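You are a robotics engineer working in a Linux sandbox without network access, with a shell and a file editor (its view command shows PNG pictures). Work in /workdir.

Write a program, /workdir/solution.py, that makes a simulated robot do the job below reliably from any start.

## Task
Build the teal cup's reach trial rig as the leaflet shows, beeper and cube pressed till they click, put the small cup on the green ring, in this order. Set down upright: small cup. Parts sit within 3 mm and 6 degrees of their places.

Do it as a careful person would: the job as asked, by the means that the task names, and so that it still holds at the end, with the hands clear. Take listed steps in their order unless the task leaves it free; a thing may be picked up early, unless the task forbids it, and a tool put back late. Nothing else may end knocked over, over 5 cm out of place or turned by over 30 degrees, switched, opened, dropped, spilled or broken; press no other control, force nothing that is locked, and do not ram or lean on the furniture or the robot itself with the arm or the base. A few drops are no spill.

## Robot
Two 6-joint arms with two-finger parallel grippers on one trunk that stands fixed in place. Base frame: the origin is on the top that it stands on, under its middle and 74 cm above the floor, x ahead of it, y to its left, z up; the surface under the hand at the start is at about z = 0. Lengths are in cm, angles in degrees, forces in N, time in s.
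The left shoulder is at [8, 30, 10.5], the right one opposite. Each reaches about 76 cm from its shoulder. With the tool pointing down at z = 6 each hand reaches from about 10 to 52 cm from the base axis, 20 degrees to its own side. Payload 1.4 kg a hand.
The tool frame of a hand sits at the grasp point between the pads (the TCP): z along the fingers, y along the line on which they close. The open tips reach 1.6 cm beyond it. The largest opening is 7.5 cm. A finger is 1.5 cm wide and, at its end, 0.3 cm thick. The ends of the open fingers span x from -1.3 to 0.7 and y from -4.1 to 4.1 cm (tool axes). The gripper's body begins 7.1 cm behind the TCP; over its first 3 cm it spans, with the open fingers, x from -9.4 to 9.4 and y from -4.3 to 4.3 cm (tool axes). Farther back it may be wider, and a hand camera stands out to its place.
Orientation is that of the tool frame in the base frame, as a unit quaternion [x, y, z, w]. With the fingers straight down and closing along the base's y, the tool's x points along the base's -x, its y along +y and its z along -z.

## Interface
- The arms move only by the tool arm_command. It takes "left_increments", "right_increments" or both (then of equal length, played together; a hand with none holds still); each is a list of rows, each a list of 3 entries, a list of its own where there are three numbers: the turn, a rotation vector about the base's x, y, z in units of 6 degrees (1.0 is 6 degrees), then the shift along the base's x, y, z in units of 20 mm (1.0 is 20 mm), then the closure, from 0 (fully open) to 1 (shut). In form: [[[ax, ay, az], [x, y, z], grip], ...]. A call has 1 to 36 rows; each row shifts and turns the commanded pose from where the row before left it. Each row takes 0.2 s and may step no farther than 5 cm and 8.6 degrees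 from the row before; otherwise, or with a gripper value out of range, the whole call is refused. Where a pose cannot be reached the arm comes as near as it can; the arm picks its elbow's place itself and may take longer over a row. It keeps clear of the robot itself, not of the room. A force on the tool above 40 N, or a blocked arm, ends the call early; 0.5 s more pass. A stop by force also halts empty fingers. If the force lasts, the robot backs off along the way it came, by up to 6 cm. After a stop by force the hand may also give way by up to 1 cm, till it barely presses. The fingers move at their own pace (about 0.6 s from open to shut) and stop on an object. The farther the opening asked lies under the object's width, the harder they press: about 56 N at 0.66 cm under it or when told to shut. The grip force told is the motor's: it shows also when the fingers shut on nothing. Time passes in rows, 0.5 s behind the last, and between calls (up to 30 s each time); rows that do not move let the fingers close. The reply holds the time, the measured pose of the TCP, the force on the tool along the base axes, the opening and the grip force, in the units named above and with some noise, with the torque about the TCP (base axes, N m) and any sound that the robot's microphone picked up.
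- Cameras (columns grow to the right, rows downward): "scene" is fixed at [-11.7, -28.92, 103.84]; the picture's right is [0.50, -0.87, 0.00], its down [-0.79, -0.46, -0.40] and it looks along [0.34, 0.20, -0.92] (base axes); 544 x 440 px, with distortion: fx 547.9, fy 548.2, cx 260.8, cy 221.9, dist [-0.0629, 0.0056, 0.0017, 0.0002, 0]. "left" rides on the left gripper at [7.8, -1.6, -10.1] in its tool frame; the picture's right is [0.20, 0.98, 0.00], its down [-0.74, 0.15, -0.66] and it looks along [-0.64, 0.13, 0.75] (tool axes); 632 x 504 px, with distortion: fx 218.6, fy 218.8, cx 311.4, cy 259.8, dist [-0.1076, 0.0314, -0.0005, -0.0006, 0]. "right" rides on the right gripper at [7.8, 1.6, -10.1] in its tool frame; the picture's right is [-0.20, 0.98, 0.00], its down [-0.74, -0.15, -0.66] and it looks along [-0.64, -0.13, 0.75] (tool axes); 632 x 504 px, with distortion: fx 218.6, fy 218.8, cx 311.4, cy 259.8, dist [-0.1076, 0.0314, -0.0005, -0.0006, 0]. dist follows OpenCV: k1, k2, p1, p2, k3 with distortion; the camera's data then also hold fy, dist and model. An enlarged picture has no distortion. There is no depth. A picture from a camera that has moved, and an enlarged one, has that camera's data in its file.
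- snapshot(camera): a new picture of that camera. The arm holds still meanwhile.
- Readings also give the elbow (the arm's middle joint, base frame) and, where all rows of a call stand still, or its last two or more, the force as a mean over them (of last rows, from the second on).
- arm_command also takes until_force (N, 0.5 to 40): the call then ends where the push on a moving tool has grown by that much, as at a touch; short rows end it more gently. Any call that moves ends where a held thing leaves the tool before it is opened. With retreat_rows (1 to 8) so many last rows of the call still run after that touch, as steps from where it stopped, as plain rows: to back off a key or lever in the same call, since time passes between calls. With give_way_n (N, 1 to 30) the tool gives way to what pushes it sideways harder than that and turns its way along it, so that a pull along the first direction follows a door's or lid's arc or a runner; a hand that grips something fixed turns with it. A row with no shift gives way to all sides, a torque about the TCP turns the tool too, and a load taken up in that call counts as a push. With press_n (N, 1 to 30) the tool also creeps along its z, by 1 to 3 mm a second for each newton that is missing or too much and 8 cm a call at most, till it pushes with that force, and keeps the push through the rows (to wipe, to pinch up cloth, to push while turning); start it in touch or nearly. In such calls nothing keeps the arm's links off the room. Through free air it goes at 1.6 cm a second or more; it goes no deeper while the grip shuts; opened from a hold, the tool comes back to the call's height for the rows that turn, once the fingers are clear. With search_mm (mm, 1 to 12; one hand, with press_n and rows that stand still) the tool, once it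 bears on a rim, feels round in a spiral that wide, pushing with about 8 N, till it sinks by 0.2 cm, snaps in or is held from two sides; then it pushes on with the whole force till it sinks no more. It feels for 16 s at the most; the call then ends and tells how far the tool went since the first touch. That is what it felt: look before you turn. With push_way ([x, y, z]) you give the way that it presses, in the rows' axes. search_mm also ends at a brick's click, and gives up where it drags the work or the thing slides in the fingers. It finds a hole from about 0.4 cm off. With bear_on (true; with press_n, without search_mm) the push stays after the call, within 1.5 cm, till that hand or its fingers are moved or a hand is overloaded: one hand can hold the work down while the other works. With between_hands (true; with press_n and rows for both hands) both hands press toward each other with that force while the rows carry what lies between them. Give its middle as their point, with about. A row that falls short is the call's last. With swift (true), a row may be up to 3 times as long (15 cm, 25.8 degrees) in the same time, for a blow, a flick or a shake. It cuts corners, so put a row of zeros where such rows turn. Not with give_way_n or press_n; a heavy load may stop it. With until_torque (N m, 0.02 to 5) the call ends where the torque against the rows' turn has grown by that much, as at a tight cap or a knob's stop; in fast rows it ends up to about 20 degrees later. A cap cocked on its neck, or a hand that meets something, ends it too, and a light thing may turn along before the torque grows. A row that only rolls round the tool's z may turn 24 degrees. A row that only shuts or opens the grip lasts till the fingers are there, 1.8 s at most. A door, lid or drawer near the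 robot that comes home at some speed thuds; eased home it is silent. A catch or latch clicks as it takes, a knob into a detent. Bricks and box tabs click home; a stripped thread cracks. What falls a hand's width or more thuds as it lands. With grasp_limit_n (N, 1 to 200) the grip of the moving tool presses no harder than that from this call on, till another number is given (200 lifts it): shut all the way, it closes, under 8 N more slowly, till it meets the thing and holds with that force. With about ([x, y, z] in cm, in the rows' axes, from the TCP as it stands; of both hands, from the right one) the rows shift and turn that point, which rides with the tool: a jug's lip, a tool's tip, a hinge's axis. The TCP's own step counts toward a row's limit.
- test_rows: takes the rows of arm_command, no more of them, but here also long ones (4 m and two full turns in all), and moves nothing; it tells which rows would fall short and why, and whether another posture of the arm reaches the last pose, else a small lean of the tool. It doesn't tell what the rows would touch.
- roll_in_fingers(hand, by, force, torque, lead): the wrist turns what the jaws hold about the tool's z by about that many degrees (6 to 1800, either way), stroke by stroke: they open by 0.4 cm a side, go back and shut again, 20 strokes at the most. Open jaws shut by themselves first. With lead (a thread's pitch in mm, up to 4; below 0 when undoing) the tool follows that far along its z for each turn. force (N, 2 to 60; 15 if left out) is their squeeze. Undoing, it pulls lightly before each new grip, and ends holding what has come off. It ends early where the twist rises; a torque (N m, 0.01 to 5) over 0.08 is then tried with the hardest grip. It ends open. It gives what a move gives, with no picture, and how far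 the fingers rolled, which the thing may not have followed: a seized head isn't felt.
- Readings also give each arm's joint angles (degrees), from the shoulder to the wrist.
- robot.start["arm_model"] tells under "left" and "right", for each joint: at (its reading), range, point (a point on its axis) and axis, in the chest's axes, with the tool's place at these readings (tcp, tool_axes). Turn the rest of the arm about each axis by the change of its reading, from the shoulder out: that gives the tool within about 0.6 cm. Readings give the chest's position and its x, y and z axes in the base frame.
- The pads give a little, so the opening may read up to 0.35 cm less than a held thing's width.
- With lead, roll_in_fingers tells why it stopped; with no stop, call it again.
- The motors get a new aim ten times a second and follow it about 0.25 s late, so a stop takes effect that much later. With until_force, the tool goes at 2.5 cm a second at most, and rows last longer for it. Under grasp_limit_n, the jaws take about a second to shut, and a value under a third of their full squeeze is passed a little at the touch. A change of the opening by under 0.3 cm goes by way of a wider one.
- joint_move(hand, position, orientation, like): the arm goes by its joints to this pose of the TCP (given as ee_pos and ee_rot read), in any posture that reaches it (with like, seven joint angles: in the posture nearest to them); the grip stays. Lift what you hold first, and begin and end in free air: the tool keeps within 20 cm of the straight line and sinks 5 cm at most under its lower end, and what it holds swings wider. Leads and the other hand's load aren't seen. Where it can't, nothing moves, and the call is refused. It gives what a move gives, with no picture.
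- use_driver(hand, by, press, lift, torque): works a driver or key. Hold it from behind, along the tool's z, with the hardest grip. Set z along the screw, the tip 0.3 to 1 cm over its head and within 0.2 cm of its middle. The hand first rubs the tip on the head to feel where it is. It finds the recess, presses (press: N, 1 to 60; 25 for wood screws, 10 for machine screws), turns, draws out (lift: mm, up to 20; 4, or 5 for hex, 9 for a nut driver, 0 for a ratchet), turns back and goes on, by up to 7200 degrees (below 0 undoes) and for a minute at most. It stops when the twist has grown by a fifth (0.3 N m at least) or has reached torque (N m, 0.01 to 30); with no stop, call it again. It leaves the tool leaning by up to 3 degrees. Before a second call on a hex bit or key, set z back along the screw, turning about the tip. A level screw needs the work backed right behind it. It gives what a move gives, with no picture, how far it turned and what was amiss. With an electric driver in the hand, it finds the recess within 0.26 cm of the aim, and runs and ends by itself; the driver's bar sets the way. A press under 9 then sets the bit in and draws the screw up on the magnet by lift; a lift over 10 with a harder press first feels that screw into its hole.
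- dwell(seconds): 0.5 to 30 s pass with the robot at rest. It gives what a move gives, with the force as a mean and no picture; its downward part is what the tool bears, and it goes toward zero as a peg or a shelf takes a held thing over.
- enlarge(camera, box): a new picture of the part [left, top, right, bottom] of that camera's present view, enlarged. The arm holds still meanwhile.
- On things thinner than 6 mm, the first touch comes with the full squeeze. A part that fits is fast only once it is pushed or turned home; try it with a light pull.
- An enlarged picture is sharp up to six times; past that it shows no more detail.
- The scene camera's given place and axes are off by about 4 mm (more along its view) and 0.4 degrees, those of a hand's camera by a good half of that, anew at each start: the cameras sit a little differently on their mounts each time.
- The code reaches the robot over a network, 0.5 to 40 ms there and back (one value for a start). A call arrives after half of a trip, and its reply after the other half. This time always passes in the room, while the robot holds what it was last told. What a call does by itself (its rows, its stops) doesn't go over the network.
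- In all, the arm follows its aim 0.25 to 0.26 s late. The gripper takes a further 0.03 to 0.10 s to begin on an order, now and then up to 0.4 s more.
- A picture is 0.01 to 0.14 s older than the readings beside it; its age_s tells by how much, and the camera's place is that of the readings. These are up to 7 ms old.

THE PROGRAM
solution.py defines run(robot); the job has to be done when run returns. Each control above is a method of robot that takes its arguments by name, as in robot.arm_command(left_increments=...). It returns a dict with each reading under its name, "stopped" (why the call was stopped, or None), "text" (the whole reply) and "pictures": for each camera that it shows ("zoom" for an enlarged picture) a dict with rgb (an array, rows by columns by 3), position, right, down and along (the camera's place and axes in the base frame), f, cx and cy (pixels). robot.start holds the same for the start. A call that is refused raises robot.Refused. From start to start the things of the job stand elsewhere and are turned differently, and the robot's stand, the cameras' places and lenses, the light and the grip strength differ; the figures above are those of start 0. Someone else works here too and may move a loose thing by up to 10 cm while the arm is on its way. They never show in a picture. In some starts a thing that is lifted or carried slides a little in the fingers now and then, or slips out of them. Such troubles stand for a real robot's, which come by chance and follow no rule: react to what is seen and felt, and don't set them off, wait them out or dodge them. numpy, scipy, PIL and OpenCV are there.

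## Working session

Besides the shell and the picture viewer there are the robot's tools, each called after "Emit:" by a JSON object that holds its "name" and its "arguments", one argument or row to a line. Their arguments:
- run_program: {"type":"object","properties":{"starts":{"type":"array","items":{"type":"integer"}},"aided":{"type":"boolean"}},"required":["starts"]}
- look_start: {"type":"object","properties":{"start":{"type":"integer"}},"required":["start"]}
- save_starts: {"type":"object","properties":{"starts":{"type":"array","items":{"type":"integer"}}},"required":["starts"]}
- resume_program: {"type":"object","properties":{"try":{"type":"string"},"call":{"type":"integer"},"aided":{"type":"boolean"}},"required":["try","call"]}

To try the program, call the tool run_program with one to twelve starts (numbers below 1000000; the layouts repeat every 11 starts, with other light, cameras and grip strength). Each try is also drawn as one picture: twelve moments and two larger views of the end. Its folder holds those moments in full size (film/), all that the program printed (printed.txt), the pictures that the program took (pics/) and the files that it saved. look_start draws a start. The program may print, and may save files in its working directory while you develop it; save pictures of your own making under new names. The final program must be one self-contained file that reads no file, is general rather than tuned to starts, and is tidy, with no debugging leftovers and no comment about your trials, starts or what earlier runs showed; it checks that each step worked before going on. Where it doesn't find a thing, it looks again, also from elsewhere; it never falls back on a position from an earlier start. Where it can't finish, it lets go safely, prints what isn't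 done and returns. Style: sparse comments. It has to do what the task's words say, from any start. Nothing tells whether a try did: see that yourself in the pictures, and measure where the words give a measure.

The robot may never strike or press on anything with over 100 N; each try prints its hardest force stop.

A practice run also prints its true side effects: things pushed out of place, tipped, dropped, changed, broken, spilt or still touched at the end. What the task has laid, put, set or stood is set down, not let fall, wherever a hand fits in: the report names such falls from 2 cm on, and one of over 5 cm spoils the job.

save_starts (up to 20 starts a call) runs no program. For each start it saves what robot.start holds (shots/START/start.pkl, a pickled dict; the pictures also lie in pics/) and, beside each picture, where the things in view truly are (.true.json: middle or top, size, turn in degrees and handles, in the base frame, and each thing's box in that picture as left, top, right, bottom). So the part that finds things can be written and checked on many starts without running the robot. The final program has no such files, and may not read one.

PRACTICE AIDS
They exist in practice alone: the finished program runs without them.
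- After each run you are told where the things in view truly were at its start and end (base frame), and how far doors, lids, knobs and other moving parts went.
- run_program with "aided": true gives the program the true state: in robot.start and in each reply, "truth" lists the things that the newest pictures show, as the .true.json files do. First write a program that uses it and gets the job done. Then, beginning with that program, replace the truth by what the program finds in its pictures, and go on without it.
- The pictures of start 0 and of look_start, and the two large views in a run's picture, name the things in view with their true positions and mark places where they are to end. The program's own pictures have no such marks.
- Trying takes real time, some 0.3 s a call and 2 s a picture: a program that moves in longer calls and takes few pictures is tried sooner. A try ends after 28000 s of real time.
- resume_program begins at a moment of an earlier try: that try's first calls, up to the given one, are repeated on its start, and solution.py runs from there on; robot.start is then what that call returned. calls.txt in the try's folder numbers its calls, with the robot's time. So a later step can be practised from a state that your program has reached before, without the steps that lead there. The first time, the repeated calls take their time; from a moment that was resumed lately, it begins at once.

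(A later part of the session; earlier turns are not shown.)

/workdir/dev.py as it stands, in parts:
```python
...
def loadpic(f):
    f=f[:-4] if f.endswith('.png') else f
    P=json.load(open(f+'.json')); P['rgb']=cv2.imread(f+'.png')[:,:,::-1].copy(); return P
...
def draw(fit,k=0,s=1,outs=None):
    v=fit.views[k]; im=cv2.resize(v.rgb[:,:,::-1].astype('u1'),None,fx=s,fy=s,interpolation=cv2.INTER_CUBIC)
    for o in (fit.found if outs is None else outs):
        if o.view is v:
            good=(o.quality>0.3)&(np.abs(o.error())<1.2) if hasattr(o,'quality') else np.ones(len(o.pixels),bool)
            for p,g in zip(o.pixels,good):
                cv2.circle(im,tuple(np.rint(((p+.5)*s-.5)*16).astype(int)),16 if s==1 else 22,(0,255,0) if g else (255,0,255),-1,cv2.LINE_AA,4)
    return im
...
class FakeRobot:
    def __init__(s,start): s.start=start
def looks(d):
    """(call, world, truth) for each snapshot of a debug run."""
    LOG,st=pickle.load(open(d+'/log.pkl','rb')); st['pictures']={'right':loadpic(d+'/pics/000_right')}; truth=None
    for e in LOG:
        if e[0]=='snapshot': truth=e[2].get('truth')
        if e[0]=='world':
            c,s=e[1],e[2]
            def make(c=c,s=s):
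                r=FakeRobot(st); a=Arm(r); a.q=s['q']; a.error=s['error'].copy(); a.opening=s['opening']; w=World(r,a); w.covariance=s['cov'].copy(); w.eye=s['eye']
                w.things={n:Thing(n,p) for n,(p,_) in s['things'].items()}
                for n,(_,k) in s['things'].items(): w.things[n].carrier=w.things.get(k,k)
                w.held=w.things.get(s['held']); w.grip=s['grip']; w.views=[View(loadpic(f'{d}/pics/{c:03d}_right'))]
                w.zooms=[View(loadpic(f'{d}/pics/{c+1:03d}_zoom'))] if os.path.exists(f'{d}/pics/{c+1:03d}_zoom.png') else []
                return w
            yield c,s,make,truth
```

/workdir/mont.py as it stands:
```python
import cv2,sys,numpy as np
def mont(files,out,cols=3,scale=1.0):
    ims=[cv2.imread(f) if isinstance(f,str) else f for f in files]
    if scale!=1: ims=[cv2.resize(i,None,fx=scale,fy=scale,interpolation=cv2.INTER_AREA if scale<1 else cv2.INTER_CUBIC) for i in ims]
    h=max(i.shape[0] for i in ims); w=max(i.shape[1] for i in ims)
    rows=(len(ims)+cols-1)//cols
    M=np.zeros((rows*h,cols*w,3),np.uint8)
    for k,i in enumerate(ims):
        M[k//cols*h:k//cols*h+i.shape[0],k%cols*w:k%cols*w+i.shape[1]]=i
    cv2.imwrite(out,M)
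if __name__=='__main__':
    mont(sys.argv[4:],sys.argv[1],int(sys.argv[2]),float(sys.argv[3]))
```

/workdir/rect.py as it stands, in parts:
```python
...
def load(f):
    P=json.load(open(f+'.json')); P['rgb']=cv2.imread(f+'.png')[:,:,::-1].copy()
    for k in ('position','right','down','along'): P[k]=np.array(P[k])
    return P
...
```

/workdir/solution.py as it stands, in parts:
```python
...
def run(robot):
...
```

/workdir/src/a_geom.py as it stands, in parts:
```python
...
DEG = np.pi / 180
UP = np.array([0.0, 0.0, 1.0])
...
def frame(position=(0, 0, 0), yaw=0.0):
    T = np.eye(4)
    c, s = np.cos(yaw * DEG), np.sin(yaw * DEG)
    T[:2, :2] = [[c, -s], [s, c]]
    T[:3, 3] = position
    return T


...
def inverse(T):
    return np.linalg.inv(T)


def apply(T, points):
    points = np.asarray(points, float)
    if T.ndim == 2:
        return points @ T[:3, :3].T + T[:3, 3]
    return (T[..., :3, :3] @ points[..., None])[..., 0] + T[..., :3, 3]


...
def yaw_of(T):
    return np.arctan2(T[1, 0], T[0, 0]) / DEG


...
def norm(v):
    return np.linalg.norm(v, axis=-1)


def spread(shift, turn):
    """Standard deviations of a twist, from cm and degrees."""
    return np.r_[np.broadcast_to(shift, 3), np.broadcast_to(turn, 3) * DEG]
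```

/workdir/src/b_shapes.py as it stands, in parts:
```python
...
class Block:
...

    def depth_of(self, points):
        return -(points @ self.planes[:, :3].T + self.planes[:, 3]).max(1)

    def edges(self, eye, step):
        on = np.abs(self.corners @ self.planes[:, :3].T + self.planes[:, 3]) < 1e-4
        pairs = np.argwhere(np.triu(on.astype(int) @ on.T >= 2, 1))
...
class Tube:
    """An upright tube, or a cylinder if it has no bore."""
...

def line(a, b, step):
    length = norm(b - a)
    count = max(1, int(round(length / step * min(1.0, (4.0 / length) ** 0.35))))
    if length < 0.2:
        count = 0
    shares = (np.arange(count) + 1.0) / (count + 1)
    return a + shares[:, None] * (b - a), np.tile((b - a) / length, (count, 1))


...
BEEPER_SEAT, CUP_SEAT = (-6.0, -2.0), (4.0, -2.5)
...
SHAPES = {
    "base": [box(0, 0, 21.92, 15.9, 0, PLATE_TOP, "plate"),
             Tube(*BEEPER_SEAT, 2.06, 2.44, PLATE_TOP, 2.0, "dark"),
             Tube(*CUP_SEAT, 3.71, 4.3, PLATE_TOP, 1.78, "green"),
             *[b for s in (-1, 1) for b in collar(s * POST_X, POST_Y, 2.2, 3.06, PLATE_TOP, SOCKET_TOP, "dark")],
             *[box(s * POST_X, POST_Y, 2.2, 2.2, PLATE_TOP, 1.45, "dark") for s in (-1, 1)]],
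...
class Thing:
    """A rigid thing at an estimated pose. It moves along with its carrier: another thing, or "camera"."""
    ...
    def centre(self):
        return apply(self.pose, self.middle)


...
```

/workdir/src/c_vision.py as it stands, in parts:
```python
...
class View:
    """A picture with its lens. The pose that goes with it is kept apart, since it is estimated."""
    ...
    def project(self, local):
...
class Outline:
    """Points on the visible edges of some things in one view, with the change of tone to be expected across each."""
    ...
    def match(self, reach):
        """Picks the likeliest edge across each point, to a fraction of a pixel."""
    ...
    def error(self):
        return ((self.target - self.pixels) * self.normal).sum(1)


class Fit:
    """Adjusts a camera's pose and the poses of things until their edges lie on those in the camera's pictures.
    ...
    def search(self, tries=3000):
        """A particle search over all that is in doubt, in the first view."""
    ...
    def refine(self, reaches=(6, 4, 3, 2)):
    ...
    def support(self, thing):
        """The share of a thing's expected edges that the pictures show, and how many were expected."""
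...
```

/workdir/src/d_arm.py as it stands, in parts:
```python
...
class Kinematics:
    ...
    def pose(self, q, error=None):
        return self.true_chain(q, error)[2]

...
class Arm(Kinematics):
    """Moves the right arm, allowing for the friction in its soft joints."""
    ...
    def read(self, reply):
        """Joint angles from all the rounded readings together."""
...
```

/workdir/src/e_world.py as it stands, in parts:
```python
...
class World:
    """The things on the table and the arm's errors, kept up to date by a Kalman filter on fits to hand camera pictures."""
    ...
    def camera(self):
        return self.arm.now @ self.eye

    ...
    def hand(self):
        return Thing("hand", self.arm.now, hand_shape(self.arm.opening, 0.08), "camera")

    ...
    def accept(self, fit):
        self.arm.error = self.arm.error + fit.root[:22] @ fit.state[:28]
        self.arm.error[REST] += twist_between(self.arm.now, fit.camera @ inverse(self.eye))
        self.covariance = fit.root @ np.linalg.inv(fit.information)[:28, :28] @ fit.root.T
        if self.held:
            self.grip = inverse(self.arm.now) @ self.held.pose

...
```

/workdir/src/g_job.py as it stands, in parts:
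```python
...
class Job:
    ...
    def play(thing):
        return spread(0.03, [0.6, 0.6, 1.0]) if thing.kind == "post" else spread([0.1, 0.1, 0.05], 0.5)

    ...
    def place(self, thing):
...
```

```bash
cd /workdir; for n in 189 207 209 212 217 224 228; do python3 -c "
import json;d=json.load(open('runs/011_start1/pics/${n}_right.json'));print($n,{k:d[k] for k in d if k in('position','age_s','time','camera')})"; done; grep -n 'snapshot' runs/011_start1/calls.txt | tail -14; grep -c . runs/011_start1/calls.txt; cat runs/011_start1/pics/207_right.json
```

```text
189 {'position': [30.14, -29.01, 23.38], 'age_s': 0.031}
207 {'position': [29.87, -29.13, 26.47], 'age_s': 0.047}
209 {'position': [29.87, -5.16, 16.29], 'age_s': 0.046}
212 {'position': [17.06, 0.17, 15.3], 'age_s': 0.021}
217 {'position': [16.73, -0.47, 11.18], 'age_s': 0.043}
224 {'position': [29.68, -29.97, 26.07], 'age_s': 0.017}
228 {'position': [30.13, -30.0, 24.72], 'age_s': 0.044}
158:158 210.2 s snapshot
162:162 213.7 s snapshot
178:178 231.0 s snapshot
180:180 236.0 s snapshot
182:182 241.6 s snapshot
187:187 246.6 s snapshot
193:193 258.1 s snapshot
197:197 261.7 s snapshot
211:211 279.0 s snapshot
213:213 285.7 s snapshot
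217:217 289.1 s snapshot
222:222 298.5 s snapshot
227:227 303.7 s snapshot
241:241 319.5 s snapshot
241
{"position": [29.87, -29.13, 26.47], "right": [-0.9949, -0.0931, 0.0391], "down": [-0.0298, 0.6413, 0.7666], "along": [-0.0964, 0.7616, -0.6408], "f": 218.6, "cx": 311.4, "cy": 259.8, "fy": 218.8, "dist": [-0.1076, 0.0314, -0.0005, -0.0006, 0], "model": "radial", "age_s": 0.047}
```

```bash
cd /workdir; python3 - <<'E'
s=open('dev.py').read()
old=s[s.index("def looks(d):"):]
new='''def looks(d):
    """(call, world, truth) for each snapshot of a debug run."""
    LOG,st=pickle.load(open(d+'/log.pkl','rb')); st['pictures']={'right':loadpic(d+'/pics/000_right')}; truth=None
    files=sorted(f for f in glob.glob(d+'/pics/*.png') if '/000_' not in f)
    shots=[e for e in LOG if e[0] in('snapshot','enlarge')]
    if len(files)!=len(shots): print('pictures',len(files),'calls',len(shots))
    k=-1
    for e in LOG:
        if e[0] in('snapshot','enlarge'): k+=1
        if e[0]=='snapshot': truth=e[2].get('truth')
        if e[0]=='world':
            c,s=e[1],e[2]
            def make(c=c,s=s,k=k):
                r=FakeRobot(st); a=Arm(r); a.q=s['q']; a.error=s['error'].copy(); a.opening=s['opening']; w=World(r,a); w.covariance=s['cov'].copy(); w.eye=s['eye']
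                w.things={n:Thing(n,p) for n,(p,_) in s['things'].items()}
                for n,(_,by) in s['things'].items(): w.things[n].carrier=w.things.get(by,by)
                w.held=w.things.get(s['held']); w.grip=s['grip']; w.views=[View(loadpic(files[k]))]
                w.zooms=[View(loadpic(files[k+1]))] if k+1<len(files) and 'zoom' in files[k+1] else []
                return w
            yield c,s,make,truth
'''
open('dev.py','w').write(s.replace(old,new))
E
cat > t14.py <<'E'
from dev import *
ims=[]
for d in ['runs/010_start0']+['runs/011_start%d'%k for k in (1,2,3,5,22)]:
    L=[x for x in looks(d) if x[1]['held']=='cup']
    for c,s,make,tr in L[1:2]:
        w=make(); w.views+=w.zooms; base=w.things['base']; cup=w.things['cup']
        fit=w.fit([base],{}).search().refine(); w.accept(fit)
        T={t['name']:t for t in tr}
        print(T['small cup'], T['green ring'], T['trial base']) if d[-1]=='0' else 0
        ring=apply(base.pose,[*CUP_SEAT,1.4]); dy=yaw_of(base.pose)-T['trial base']['yaw']
        p=ring+apply(frame(yaw=dy),np.array(T['small cup']['centre'])-T['green ring']['top'])-4.05*UP
        f=Fit(w.views,w.camera,[*w.things.values(),w.hand()],[cup],{},{cup:spread(.3,1.5)}).search().refine()
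        print(d,c,'fit-truth centre',apply(cup.pose,4.05*UP)-p-4.05*UP,cup.pose[:2,2]/DEG,T['small cup']['tilt'],T['small cup']['foot_top_z'],np.array(f.support(cup)))
        if d[-1] in '35': ims+=[cv2.resize(draw(f,0,3)[150:900,480:1420],(632,504)),draw(f,1)]
mont(ims,'tmp/m.png',2)
E
OMP_NUM_THREADS=1 python3 t14.py
```

```text
{'name': 'small cup', 'centre': [22.9, -23.0, 6.1], 'size': [6.6, 6.6, 8.1], 'yaw': -99.0, 'tilt': 0, 'foot_top_z': [2.0, 10.1]} {'name': 'green ring', 'top': [22.8, -23.1, 1.4], 'size': [7.4, 7.4], 'yaw': -93.0} {'name': 'trial base', 'centre': [25.5, -19.3, 1.8], 'size': [22.0, 16.0, 3.6], 'yaw': -93.0, 'tilt': 0, 'foot_top_z': [0.0, 3.6]}
runs/010_start0 198 fit-truth centre [-0.25  0.04  0.11] [-1.18  0.05] 0 [2.0, 10.1] [  0.52 480.25]
runs/011_start1 227 fit-truth centre [ 0.33 -0.11 -0.21] [ 2.18 -1.35] 1 [2.1, 10.3] [  0.57 406.  ]
runs/011_start2 207 fit-truth centre [-0.06  0.01 -0.01] [-0.88 -0.22] 0 [2.2, 10.4] [  0.54 463.55]
runs/011_start3 195 fit-truth centre [-0.01 -0.06 -0.03] [-2.13  0.24] 2 [2.4, 10.7] [  0.52 443.9 ]
runs/011_start5 199 fit-truth centre [-0.2  -0.02  0.12] [-2.22 -0.09] 1 [2.1, 10.3] [  0.44 472.2 ]
runs/011_start22 195 fit-truth centre [-0.17  0.08  0.07] [-0.97  0.22] 0 [2.2, 10.3] [  0.51 478.6 ]
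```

View /workdir/tmp/m.png

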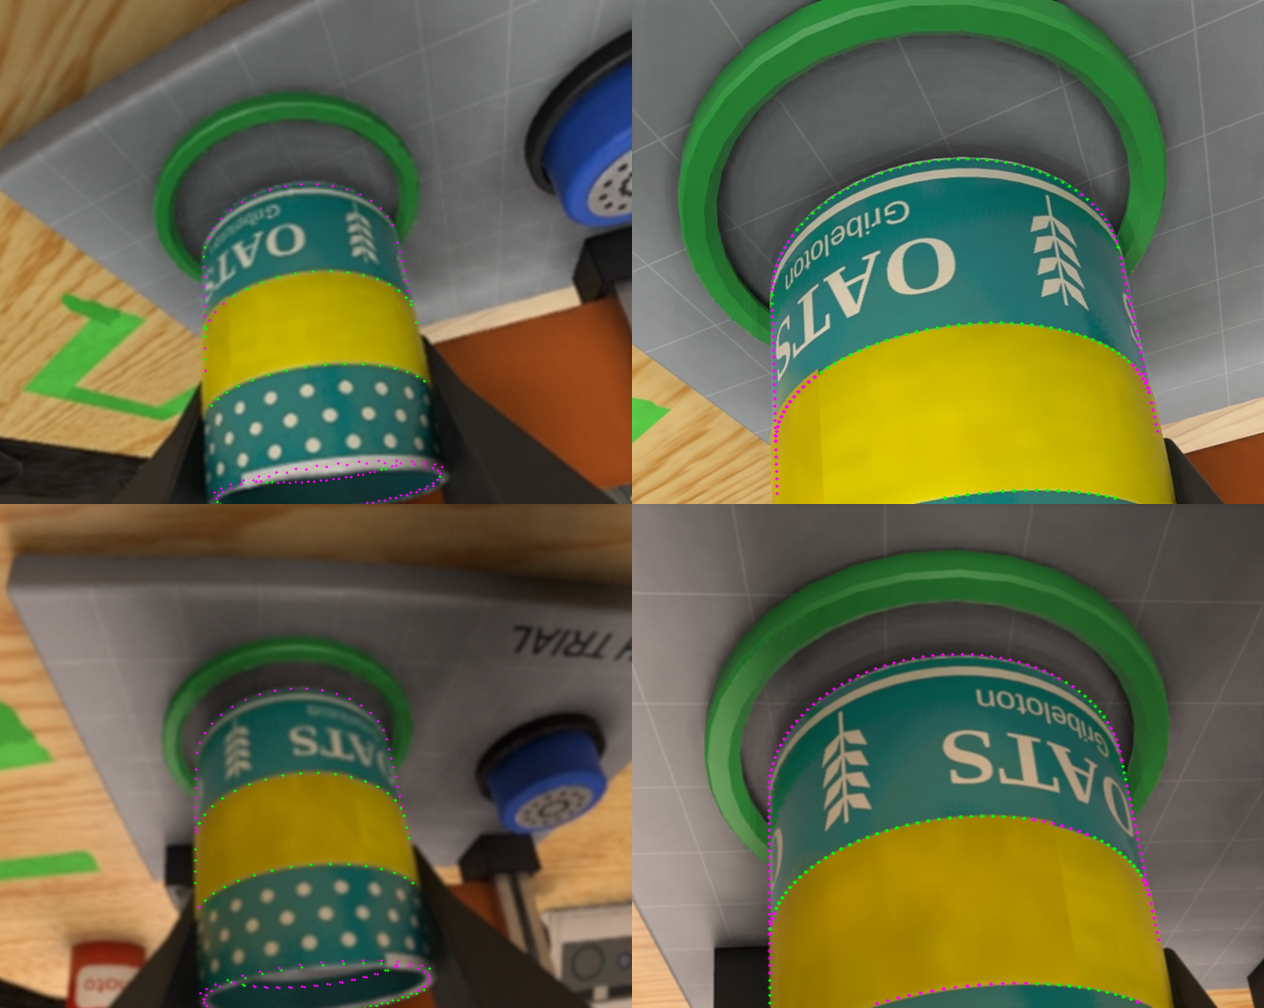

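```bash
cd /workdir; cat > t15.py <<'E'
from dev import *
ims=[]
for d in ['runs/010_start0']+['runs/011_start%d'%k for k in (1,2,3)]:
    L=list(looks(d)); k=[i for i,x in enumerate(L) if x[1]['held']=='cup'][0]
    w=L[k-2][2](); ims.append(w.zooms[0].rgb[:,:,::-1].astype('u1'))
    w=L[-1][2](); ims.append(cv2.resize(w.views[0].rgb[:,:,::-1].astype('u1')[60:312,150:466],(632,504),interpolation=cv2.INTER_CUBIC))
mont(ims[:4],'tmp/m.png',2)
E
OMP_NUM_THREADS=1 python3 t15.py
```

```text
(no output)
```

View /workdir/tmp/m.png

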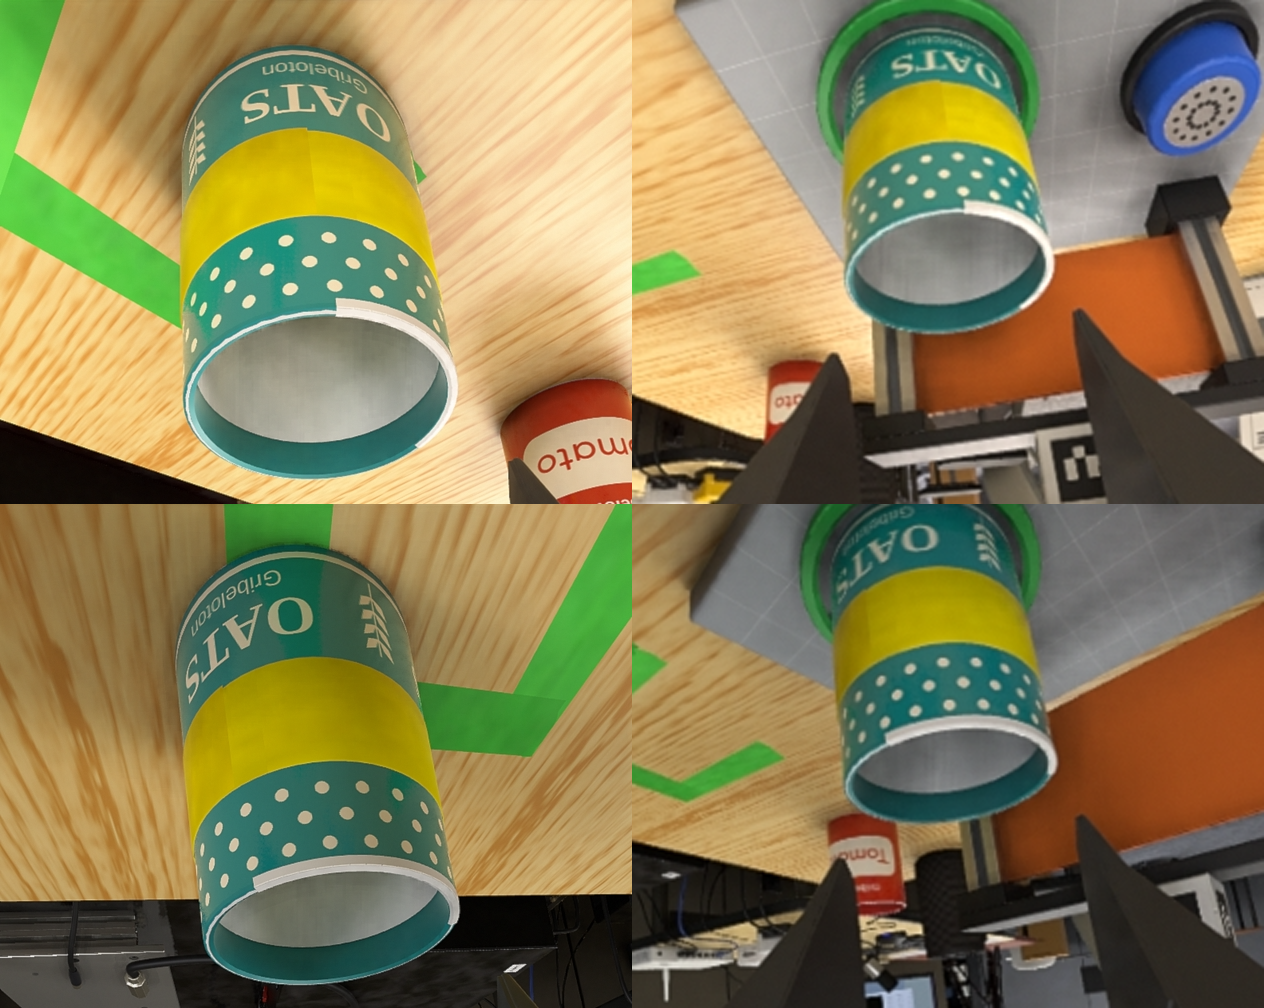

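```bash
cd /workdir; python3 - <<'E'
s=open('src/b_shapes.py').read()
s=s.replace('''def line(a, b, step):''','''class Band(Tube):
    """A wrapping that colours a tube; it lies too unevenly for its edges to be measured."""

    def edges(self, eye, step):
        return []


def line(a, b, step):''')
open('src/b_shapes.py','w').write(s)
E
cat > t14.py <<'E'
from dev import *
data=[]
for d in ['runs/010_start0']+['runs/011_start%d'%k for k in (1,2,3,5,22,14)]:
    L=[x for x in looks(d) if x[1]['held']=='cup']
    for c,s,make,tr in L[:3]:
        w=make(); w.views+=w.zooms; base=w.things['base']; cup=w.things['cup']
        fit=w.fit([base],{}).search().refine(); w.accept(fit)
        T={t['name']:t for t in tr}
        ring=apply(base.pose,[*CUP_SEAT,1.4]); dy=yaw_of(base.pose)-T['trial base']['yaw']
        p=ring+apply(frame(yaw=dy),np.array(T['small cup']['centre'])-T['green ring']['top'])
        data.append((w,p,cup.pose.copy()))
for r,z0,top in ((3.3,0,8.0),(3.25,0,8.0),(3.2,0,8.0),(3.25,0.1,8.0),(3.25,0.1,7.9)):
    out=[]
    for w,p,pose in data:
        cup=w.things['cup']; cup.pose=pose
        cup.solids=[Tube(0,0,r-.15,r,z0,top,'teal'),Band(0,0,r-.1,r+.02,3.05,5.68,'yellow'),Band(0,0,r-.2,r-.15,0,7.0,'lining'),Band(0,0,0,r-.15,0.1,.3,'lining')]
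        f=Fit(w.views,w.camera,[*w.things.values(),w.hand()],[cup],{},{cup:spread(.3,1.5)}).search().refine()
        way=p-w.camera[:3,3]; yaw=np.arctan2(way[1],way[0])/DEG; R=frame(yaw=-yaw)
        out.append(np.r_[apply(R,apply(cup.pose,4.05*UP)-p),apply(R,cup.pose[:3,2])[:2]/DEG,f.support(cup)[0]])
    out=np.array(out); print(r,z0,top,'mean',out.mean(0),'sd',out.std(0))
E
OMP_NUM_THREADS=1 python3 t14.py
```

```text
3.3 0 8.0 mean [ 0.28  0.    0.03 -0.8  -0.63  0.45] sd [0.09 0.03 0.07 1.59 0.95 0.05]
3.25 0 8.0 mean [ 0.26  0.03 -0.   -1.26 -0.86  0.43] sd [0.16 0.04 0.09 1.58 0.8  0.05]
3.2 0 8.0 mean [ 0.2   0.04  0.01 -1.4  -0.76  0.42] sd [0.17 0.05 0.09 1.43 0.89 0.05]
3.25 0.1 8.0 mean [ 0.11  0.01  0.06 -1.02 -0.72  0.46] sd [0.1  0.03 0.1  1.52 1.04 0.05]
3.25 0.1 7.9 mean [ 0.06  0.    0.12 -0.76 -0.89  0.48] sd [0.17 0.02 0.12 1.81 0.67 0.06]
```

```bash
cd /workdir; cat > t16.py <<'E'
from dev import *
ims=[]
for d in ['runs/010_start0']+['runs/011_start%d'%k for k in (1,2,3,5,22,14)]:
    L=list(looks(d)); k=[i for i,x in enumerate(L) if x[1]['held']=='cup'][0]
    c,s,make,tr=L[k-2]; w=make(); w.views=w.zooms+w.views; cup=w.things['cup']
    r,z0,top=3.25,0.08,8.0
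    cup.solids=[Tube(0,0,r-.1,r,z0,top,'teal'),Band(0,0,r-.1,r+.02,3.05,5.68,'yellow'),Tube(0,0,r-.12,r-.1,0.1,7.0,'lining'),Band(0,0,0,r-.1,0.1,.3,'lining')]
    f=Fit(w.views,w.camera,[*w.things.values(),w.hand()],[cup],{},{cup:spread([.3,.3,.2],.5)}).search().refine()
    o=f.found[0]; o.match(7); e=o.error(); R=norm(o.local[:,:2]); z=o.local[:,2]
    # residual as radial shift
    rad=np.c_[o.local[:,:2]/R[:,None],0*R]@cup.pose[:3,:3].T
    g=np.einsum('ni,nij,nj->n',o.normal,o.slope,rad); gz=np.einsum('ni,nij,j->n',o.normal,o.slope,UP)
    near=(rad@(w.camera[:3,3]-cup.place))>0
    def m(sel,g): 
        sel=sel&(o.quality>0.4)&(abs(g)>8); return np.median((e/g)[sel]) if sel.sum()>3 else np.nan
    side=(z>.2)&(z<7.9)&(R>r-.01)
    print(d[5:],'bottom dz %.2f'%m((z<.2),gz),'sides',np.array([m(side&(z<3),g),m(side&(z>3)&(z<5.7),g),m(side&(z>5.7),g)]),'rim out near/far dz',np.array([m((z>7.9)&(R>r-.01)&near,gz),m((z>7.9)&(R>r-.01)&~near,gz)]),'rim in near dz %.2f'%m((z>7.9)&(R<r-.01)&near,gz),'lining %.2f'%m((abs(z-7)<.01)&(R<r-.05),gz),'z %.2f'%cup.place[2],f.support(cup)[0].round(2))
    ims.append(draw(f,0))
mont(ims[:4],'tmp/m.png',2)
E
OMP_NUM_THREADS=1 python3 t16.py
```

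```text
010_start0 bottom dz -0.00 sides [nan nan nan] rim out near/far dz [0.12 0.21] rim in near dz 0.00 lining -0.00 z -0.07 0.39
011_start1 bottom dz -0.01 sides [nan nan nan] rim out near/far dz [-0.12  0.14] rim in near dz 0.05 lining -0.00 z -0.13 0.39
011_start2 bottom dz 0.00 sides [nan nan nan] rim out near/far dz [-0.    0.21] rim in near dz -0.09 lining -0.00 z -0.11 0.38
011_start3 bottom dz -0.00 sides [-0.06   nan   nan] rim out near/far dz [-0.    0.18] rim in near dz -0.11 lining -0.00 z -0.05 0.38
011_start5 bottom dz 0.00 sides [nan nan nan] rim out near/far dz [0.09 0.19] rim in near dz 0.00 lining -0.00 z -0.02 0.38
011_start22 bottom dz -0.00 sides [nan nan nan] rim out near/far dz [0.11 0.2 ] rim in near dz 0.02 lining -0.00 z -0.08 0.4
011_start14 bottom dz nan sides [-0.13   nan   nan] rim out near/far dz [0.1  0.14] rim in near dz -0.00 lining -0.00 z -0.07 0.39
```

View /workdir/tmp/m.png

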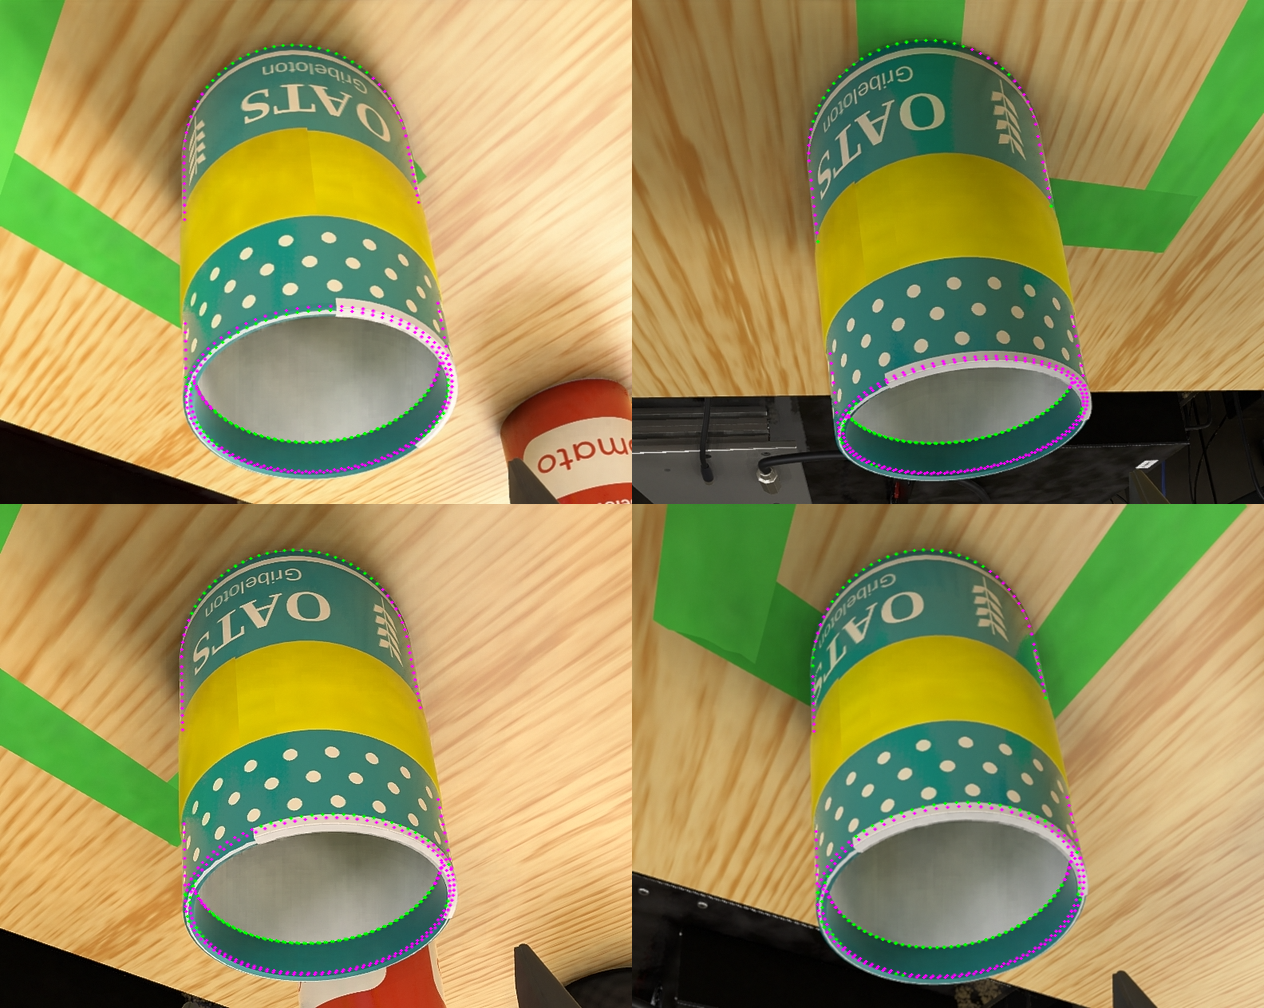

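```bash
cd /workdir; cat > t16.py <<'E'
from dev import *
rows=[]
def strips(w,cup,v):
    eye=apply(inverse(cup.pose),w.camera[:3,3]); out=[]
    Z,R=np.meshgrid(np.linspace(8.5,-.4,445),np.linspace(2.9,3.6,70),indexing='ij')
    for side in (1,-1,0,2):
        a=np.arctan2(eye[1],eye[0])+(side*np.arccos(3.25/norm(eye[:2])) if abs(side)==1 else side*np.pi/2)
        P=np.stack([R*np.cos(a),R*np.sin(a),Z],-1)
        if side in(0,2): A=a+(R-3.25)*0.8; rr=3.25 if side==0 else 3.15; P=np.stack([rr*np.cos(A),rr*np.sin(A),Z],-1)
        px=v.project(apply(inverse(w.camera)@cup.pose,P)).astype('f4')
        im=cv2.remap(v.rgb,px,None,cv2.INTER_CUBIC).clip(0,255).astype('u1')[:,:,::-1].copy()
        for r in (20,30,40): im[::6,r]=(0,0,255)
        for z in (25,75,425): im[z,::4]=(0,0,255)
        im[:,-1]=0; out.append(im)
    return np.hstack(out)
for d in ['runs/010_start0']+['runs/011_start%d'%k for k in (2,3,5)]:
    L=list(looks(d)); k=[i for i,x in enumerate(L) if x[1]['held']=='cup'][0]
    c,s,make,tr=L[k-2]; w=make(); w.views=w.zooms+w.views; cup=w.things['cup']
    r,z0,top=3.25,0.05,8.0
    cup.solids=[Tube(0,0,r-.1,r,z0,top,'teal'),Band(0,0,r-.1,r+.02,3.05,5.68,'yellow'),Tube(0,0,r-.12,r-.1,0.1,6.85,'lining'),Band(0,0,0,r-.1,0.1,.3,'lining')]
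    f=Fit(w.views,w.camera,[*w.things.values(),w.hand()],[cup],{},{cup:spread([.3,.3,.1],.3)}).search().refine()
    rows.append(strips(w,cup,w.views[0])); print(cup.place,f.support(cup))
cv2.imwrite('tmp/m.png',cv2.resize(np.vstack([np.hstack(rows[:2]),np.hstack(rows[2:])]),None,fx=2,fy=1.2))
E
OMP_NUM_THREADS=1 python3 t16.py
```

```text
[ 27.34 -42.12   0.14] (np.float64(0.46239402038197197), np.float64(414.34999999999997))
[ 26.91 -42.27   0.09] (np.float64(0.47732336698673306), np.float64(421.3499999999999))
[ 27.83 -66.51  -0.03] (np.float64(0.41561148237159234), np.float64(404.5999999999999))
[ 24.15 -57.57   0.18] (np.float64(0.42020899080977847), np.float64(418.0))
```

View /workdir/tmp/m.png

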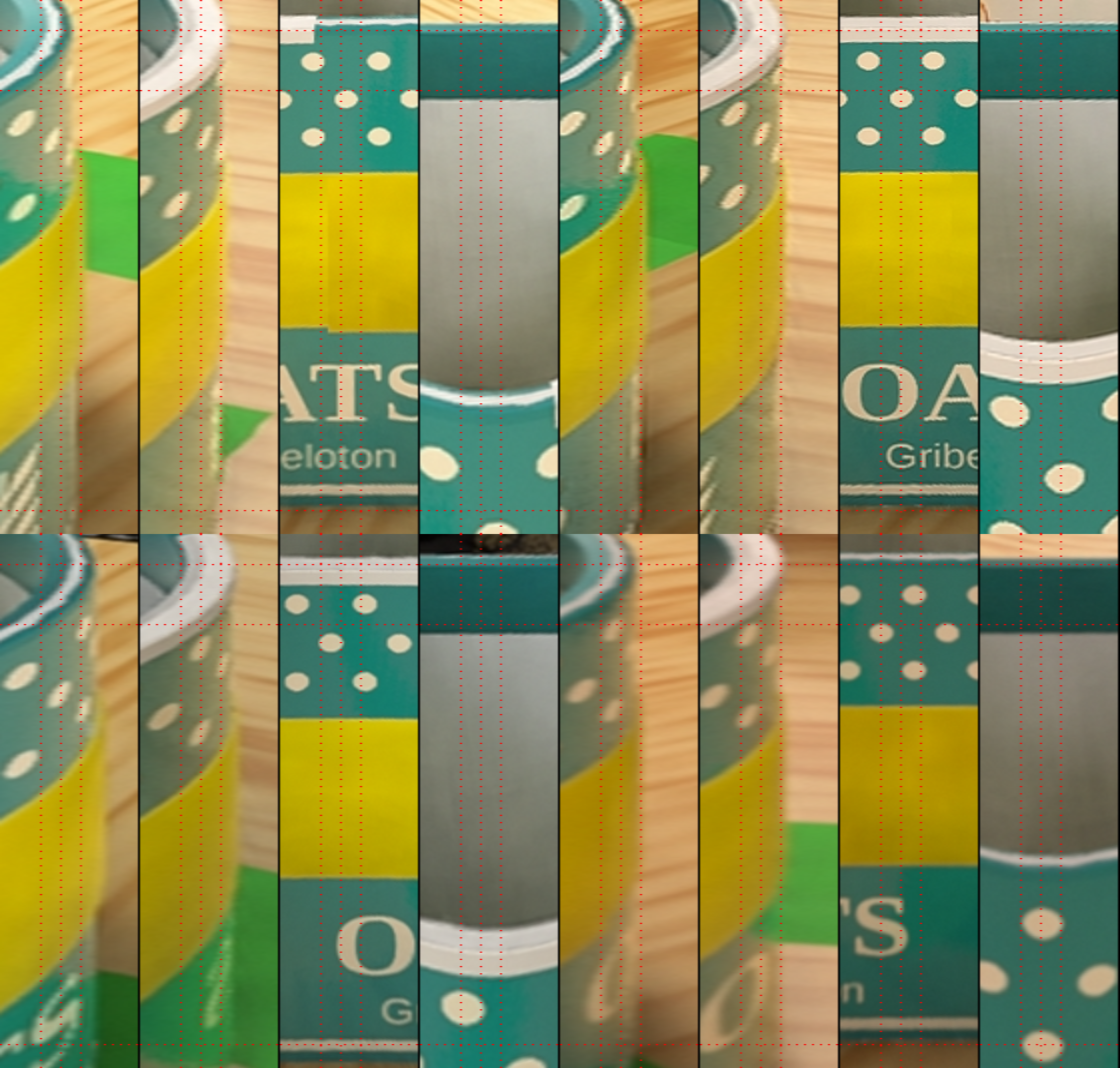

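```bash
cd /workdir; cat > t14.py <<'E'
from dev import *
held=[];put=[]
for d in ['runs/010_start0']+['runs/011_start%d'%k for k in (1,2,3,5,22,14)]:
    A=list(looks(d)); L=[x for x in A if x[1]['held']=='cup']
    for x in L[:2]+([A[-1]] if A[-1][1]['held'] is None else []):
        c,s,make,tr=x
        w=make(); w.views+=w.zooms; base=w.things['base']; cup=w.things['cup']
        fit=w.fit([base],{}).search().refine(); w.accept(fit)
        T={t['name']:t for t in tr}
        ring=apply(base.pose,[*CUP_SEAT,1.4]); dy=yaw_of(base.pose)-T['trial base']['yaw']
        p=ring+apply(frame(yaw=dy),np.array(T['small cup']['centre'])-T['green ring']['top'])
        (held if s['held'] else put).append((w,p,cup.pose.copy()))
for r,z0,top,lin in ((3.3,0.1,8.08,6.9),(3.28,0.08,8.08,6.9),(3.26,0.05,8.08,6.9),(3.26,0.12,8.08,6.9),(3.26,0.12,8.08,7.0)):
  for data in held,put:
    out=[]
    for w,p,pose in data:
        cup=w.things['cup']; cup.pose=frame(p-4.05*UP+[.1,.1,0])
        cup.solids=[Tube(0,0,r-.13,r,z0,top,'teal'),Band(0,0,r-.1,r+.03,3.05,5.68,'yellow'),Tube(0,0,r-.15,r-.13,0.2,lin,'lining'),Band(0,0,0,r-.15,0.15,.3,'lining')]
        f=Fit(w.views,w.camera,[*w.things.values(),w.hand()],[cup],{},{cup:spread([.3,.3,.01],.1 if data is put else 1)}).search().refine()
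        way=p-w.camera[:3,3]; yaw=np.arctan2(way[1],way[0])/DEG; R=frame(yaw=-yaw)
        out.append(np.r_[apply(R,apply(cup.pose,4.05*UP)-p),apply(R,cup.pose[:3,2])[:2]/DEG,f.support(cup)[0]])
    out=np.array(out); print(r,z0,top,lin,'mean',out.mean(0),'sd',out.std(0))
E
OMP_NUM_THREADS=1 python3 t14.py
```

```text
3.3 0.1 8.08 6.9 mean [ 0.26 -0.   -0.    1.05 -0.5   0.51] sd [0.07 0.04 0.   0.53 0.61 0.05]
3.3 0.1 8.08 6.9 mean [-0.13  0.02 -0.   -0.   -0.    0.51] sd [0.04 0.03 0.   0.   0.   0.03]
3.28 0.08 8.08 6.9 mean [ 0.26 -0.   -0.    0.9  -0.69  0.49] sd [0.08 0.04 0.   0.73 0.43 0.05]
3.28 0.08 8.08 6.9 mean [-0.11  0.02 -0.   -0.    0.    0.52] sd [0.05 0.03 0.   0.   0.   0.03]
3.26 0.05 8.08 6.9 mean [ 0.26  0.01 -0.    0.8  -0.8   0.47] sd [0.08 0.05 0.   0.74 0.41 0.05]
3.26 0.05 8.08 6.9 mean [-0.08  0.01 -0.   -0.   -0.    0.52] sd [0.06 0.03 0.   0.   0.   0.03]
3.26 0.12 8.08 6.9 mean [ 0.19  0.   -0.    0.59 -0.78  0.48] sd [0.07 0.04 0.   0.88 0.45 0.05]
3.26 0.12 8.08 6.9 mean [-0.07  0.01 -0.   -0.   -0.    0.55] sd [0.07 0.03 0.   0.   0.   0.03]
3.26 0.12 8.08 7.0 mean [ 0.13 -0.   -0.    0.62 -0.54  0.44] sd [0.19 0.05 0.   0.91 0.56 0.06]
3.26 0.12 8.08 7.0 mean [-0.25  0.02 -0.   -0.    0.    0.47] sd [0.05 0.03 0.   0.   0.   0.04]
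```

```bash
cd /workdir; cat > t15.py <<'E'
from dev import *
ims=[]
for d in ['runs/010_start0']+['runs/011_start%d'%k for k in (2,)]:
    A=list(looks(d)); L=[x for x in A if x[1]['held']=='cup']
    for x in L[1:2]:
        c,s,make,tr=x
        w=make(); w.views+=w.zooms; base=w.things['base']; cup=w.things['cup']
        fit=w.fit([base],{}).search().refine(); w.accept(fit); print(fit.support(base))
        T={t['name']:t for t in tr}
        ring=apply(base.pose,[*CUP_SEAT,1.4]); dy=yaw_of(base.pose)-T['trial base']['yaw']
        p=ring+apply(frame(yaw=dy),np.array(T['small cup']['centre'])-T['green ring']['top'])
        r,z0,top,lin=3.28,0.08,8.08,6.9
        cup.pose=frame(p-4.05*UP)
        cup.solids=[Tube(0,0,r-.13,r,z0,top,'teal'),Band(0,0,r-.1,r+.03,3.05,5.68,'yellow'),Tube(0,0,r-.15,r-.13,0.2,lin,'lining'),Band(0,0,0,r-.15,0.15,.3,'lining')]
        f=Fit(w.views,w.camera,[*w.things.values(),w.hand()],[cup,base],{},{cup:spread(.001,.001)}).refine((2,))
        ims+=[cv2.resize(draw(f,0,3)[150:950,450:1450],(632,504),interpolation=cv2.INTER_AREA),draw(f,1)]
mont(ims,'tmp/m.png',2)
E
OMP_NUM_THREADS=1 python3 t15.py
```

```text
(np.float64(0.6481393877799814), np.float64(445.9678501410218))
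(np.float64(0.5957535519190337), np.float64(469.0838292423407))
```

View /workdir/tmp/m.png

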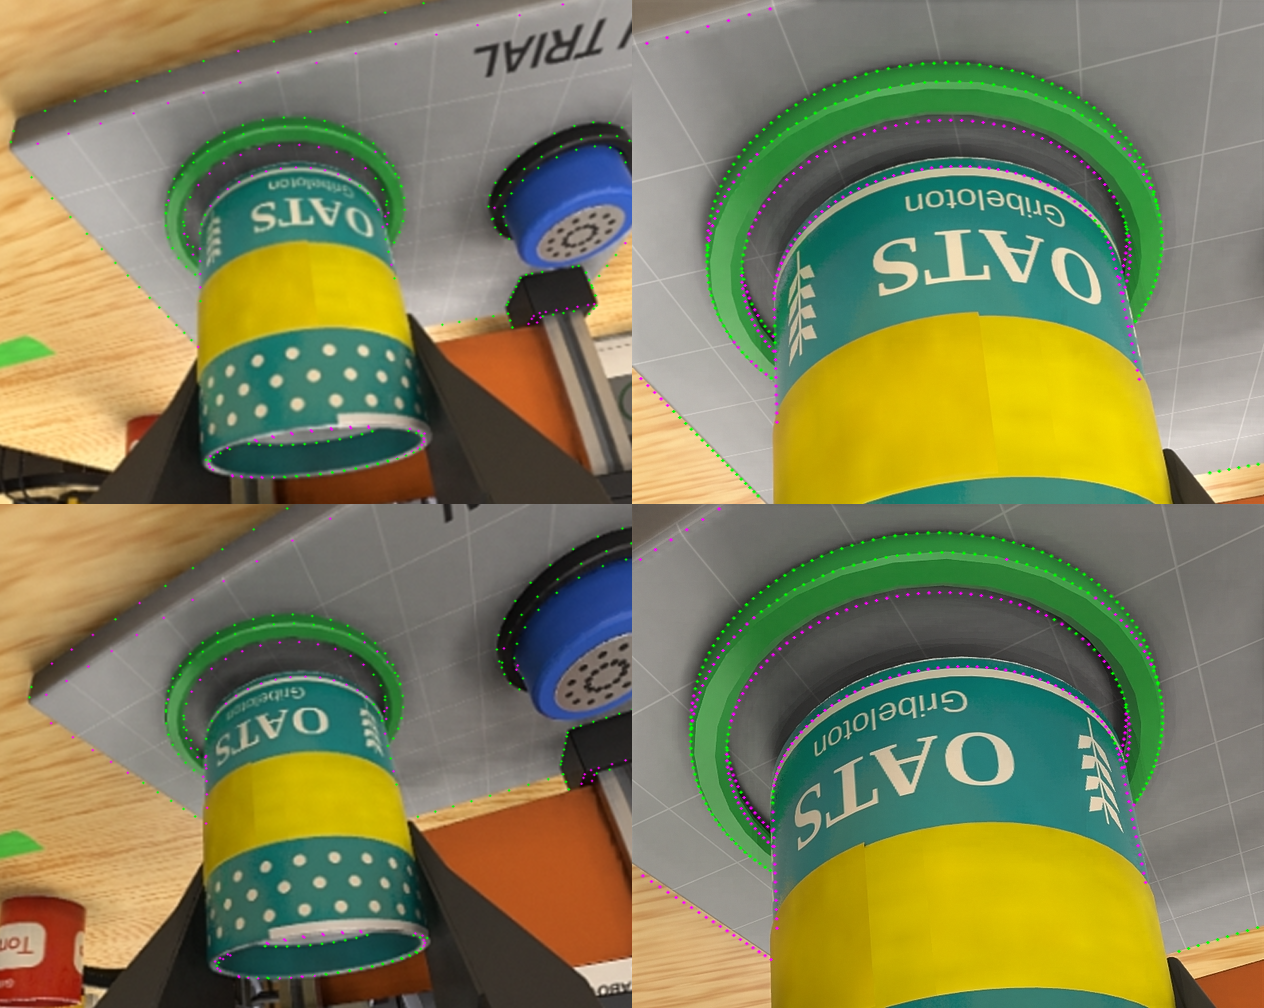

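```bash
cd /workdir; python3 - <<'E'
s=open('src/b_shapes.py').read()
s=s.replace('''def line(a, b, step):''','''class Ring(Tube):
    """A level ring of round wire."""

    def __init__(self, x, y, z, radius, wire, paint):
        super().__init__(x, y, radius - wire, radius + wire, z - wire, z + wire, paint)
        self.middle, self.core, self.wire = np.array([x, y, z]), radius, wire

    def hit(self, origin, rays):
        t, normal = super().hit(origin, rays)
        near = np.flatnonzero(np.isfinite(t))
        for _ in range(14):
            p = origin + t[near, None] * rays[near] - self.middle
            out = p - p * [1, 1, 0] * self.core / norm(p[:, :2])[:, None]
            t[near] += norm(out) - self.wire
        normal[near] = out / norm(out)[:, None]
        t[near[norm(out) > self.wire + 0.002]] = np.inf
        return t, normal

    def edges(self, eye, step):
        a = np.linspace(0, 2 * np.pi, int(2 * np.pi * self.core / step), endpoint=False)
        outward = np.c_[np.cos(a), np.sin(a), 0 * a]
        core, along = self.middle + self.core * outward, np.cross(UP, outward)
        across = np.cross(core - eye, along)
        return [(core + side * self.wire * across / norm(across)[:, None], along) for side in (-1, 1)]


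def line(a, b, step):''')
s=s.replace('''
    def depth_of(self, points):
        return -(points @ self.planes[:, :3].T + self.planes[:, 3]).max(1)
''','').replace('''
    def depth_of(self, points):
        r = norm(points[:, :2] - self.centre[:2])
        return np.min([self.radius - r, points[:, 2] - self.z0, self.z1 - points[:, 2]], axis=0)
''','')
open('src/b_shapes.py','w').write(s)
E
grep -n depth_of src/*.py
cat > t16.py <<'E'
from dev import *
rows=[];ims=[]
for d in ['runs/010_start0']+['runs/011_start%d'%k for k in (1,2,3,5,22,14)]:
    A=list(looks(d))
    for x in [x for x in A if x[1]['held']=='beeper'][:1]+[x for x in A if x[1]['held']=='cup'][:2]+[x for x in A if x[1]['held']=='screen'][:1]:
        c,s,make,tr=x
        w=make(); w.views+=w.zooms; base=w.things['base']; S=list(SHAPES['base']); S[2]=Band(*CUP_SEAT,3.65,4.35,1.4,1.85,'green'); base.solids=S
        ms=[t for t in w.things.values() if t.carrier is base]
        fit=w.fit([base]+ms,{t:Job.play(t) for t in ms}).search().refine(); w.accept(fit)
        S[2]=Ring(*CUP_SEAT,1.55,4.0,.29,'green')
        for v in w.views:
            things=[*w.things.values(),w.hand()]; ring=Thing('ring',base.pose,[S[2]]); base.solids=S[:2]+S[3:]; things.append(ring)
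            o=Outline(v,w.camera,things,[len(things)-1])
            if len(o.owner)<10: continue
            o.match(5); e=o.error(); l=o.local-S[2].middle; rad=l*[1,1,0]/norm(l[:,:2])[:,None]; wire=(l-4*rad)/.29
            g=lambda u:np.einsum('ni,nij,nj->n',o.normal,o.slope,np.broadcast_to(u,l.shape)@base.pose[:3,:3].T)
            J=np.c_[g(rad),g(wire),g(UP),g(np.array([1.,0,0])),g(np.array([0,1.,0]))]; ok=o.quality>.5
            rows.append(np.c_[J,e][ok])
            if v is not w.views[0] and s['held']=='cup':
                class F: pass
                f=F(); f.views=[v]; f.found=[o]; ims.append(draw(f))
M=np.vstack(rows); W=np.ones(len(M))
for _ in range(5):
    p=np.linalg.lstsq(M[:,:5]*W[:,None],M[:,5]*W,rcond=None)[0]; r=M[:,5]-M[:,:5]@p; W=1/np.sqrt(1+(r/.7)**2)
print(len(M),'dR,dwire,dz,dx,dy',p.round(3),np.median(abs(r)))
mont(ims[:4],'tmp/m.png',2)
E
OMP_NUM_THREADS=1 python3 t16.py
```

```text
3856 dR,dwire,dz,dx,dy [ 0.01  0.02  0.06  0.01 -0.01] 0.7736569409592003
```

```bash
cd /workdir; sed -i "s/Ring(\*CUP_SEAT,1.55,4.0,.29,/Ring(*CUP_SEAT,1.62,4.01,.31,/; s#wire=(l-4\*rad)/.29#wire=(l-4.01*rad)/.31#" t16.py; OMP_NUM_THREADS=1 python3 t16.py
```

```text
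4153 dR,dwire,dz,dx,dy [ 0.    0.01  0.01  0.01 -0.01] 0.771615255727895
```

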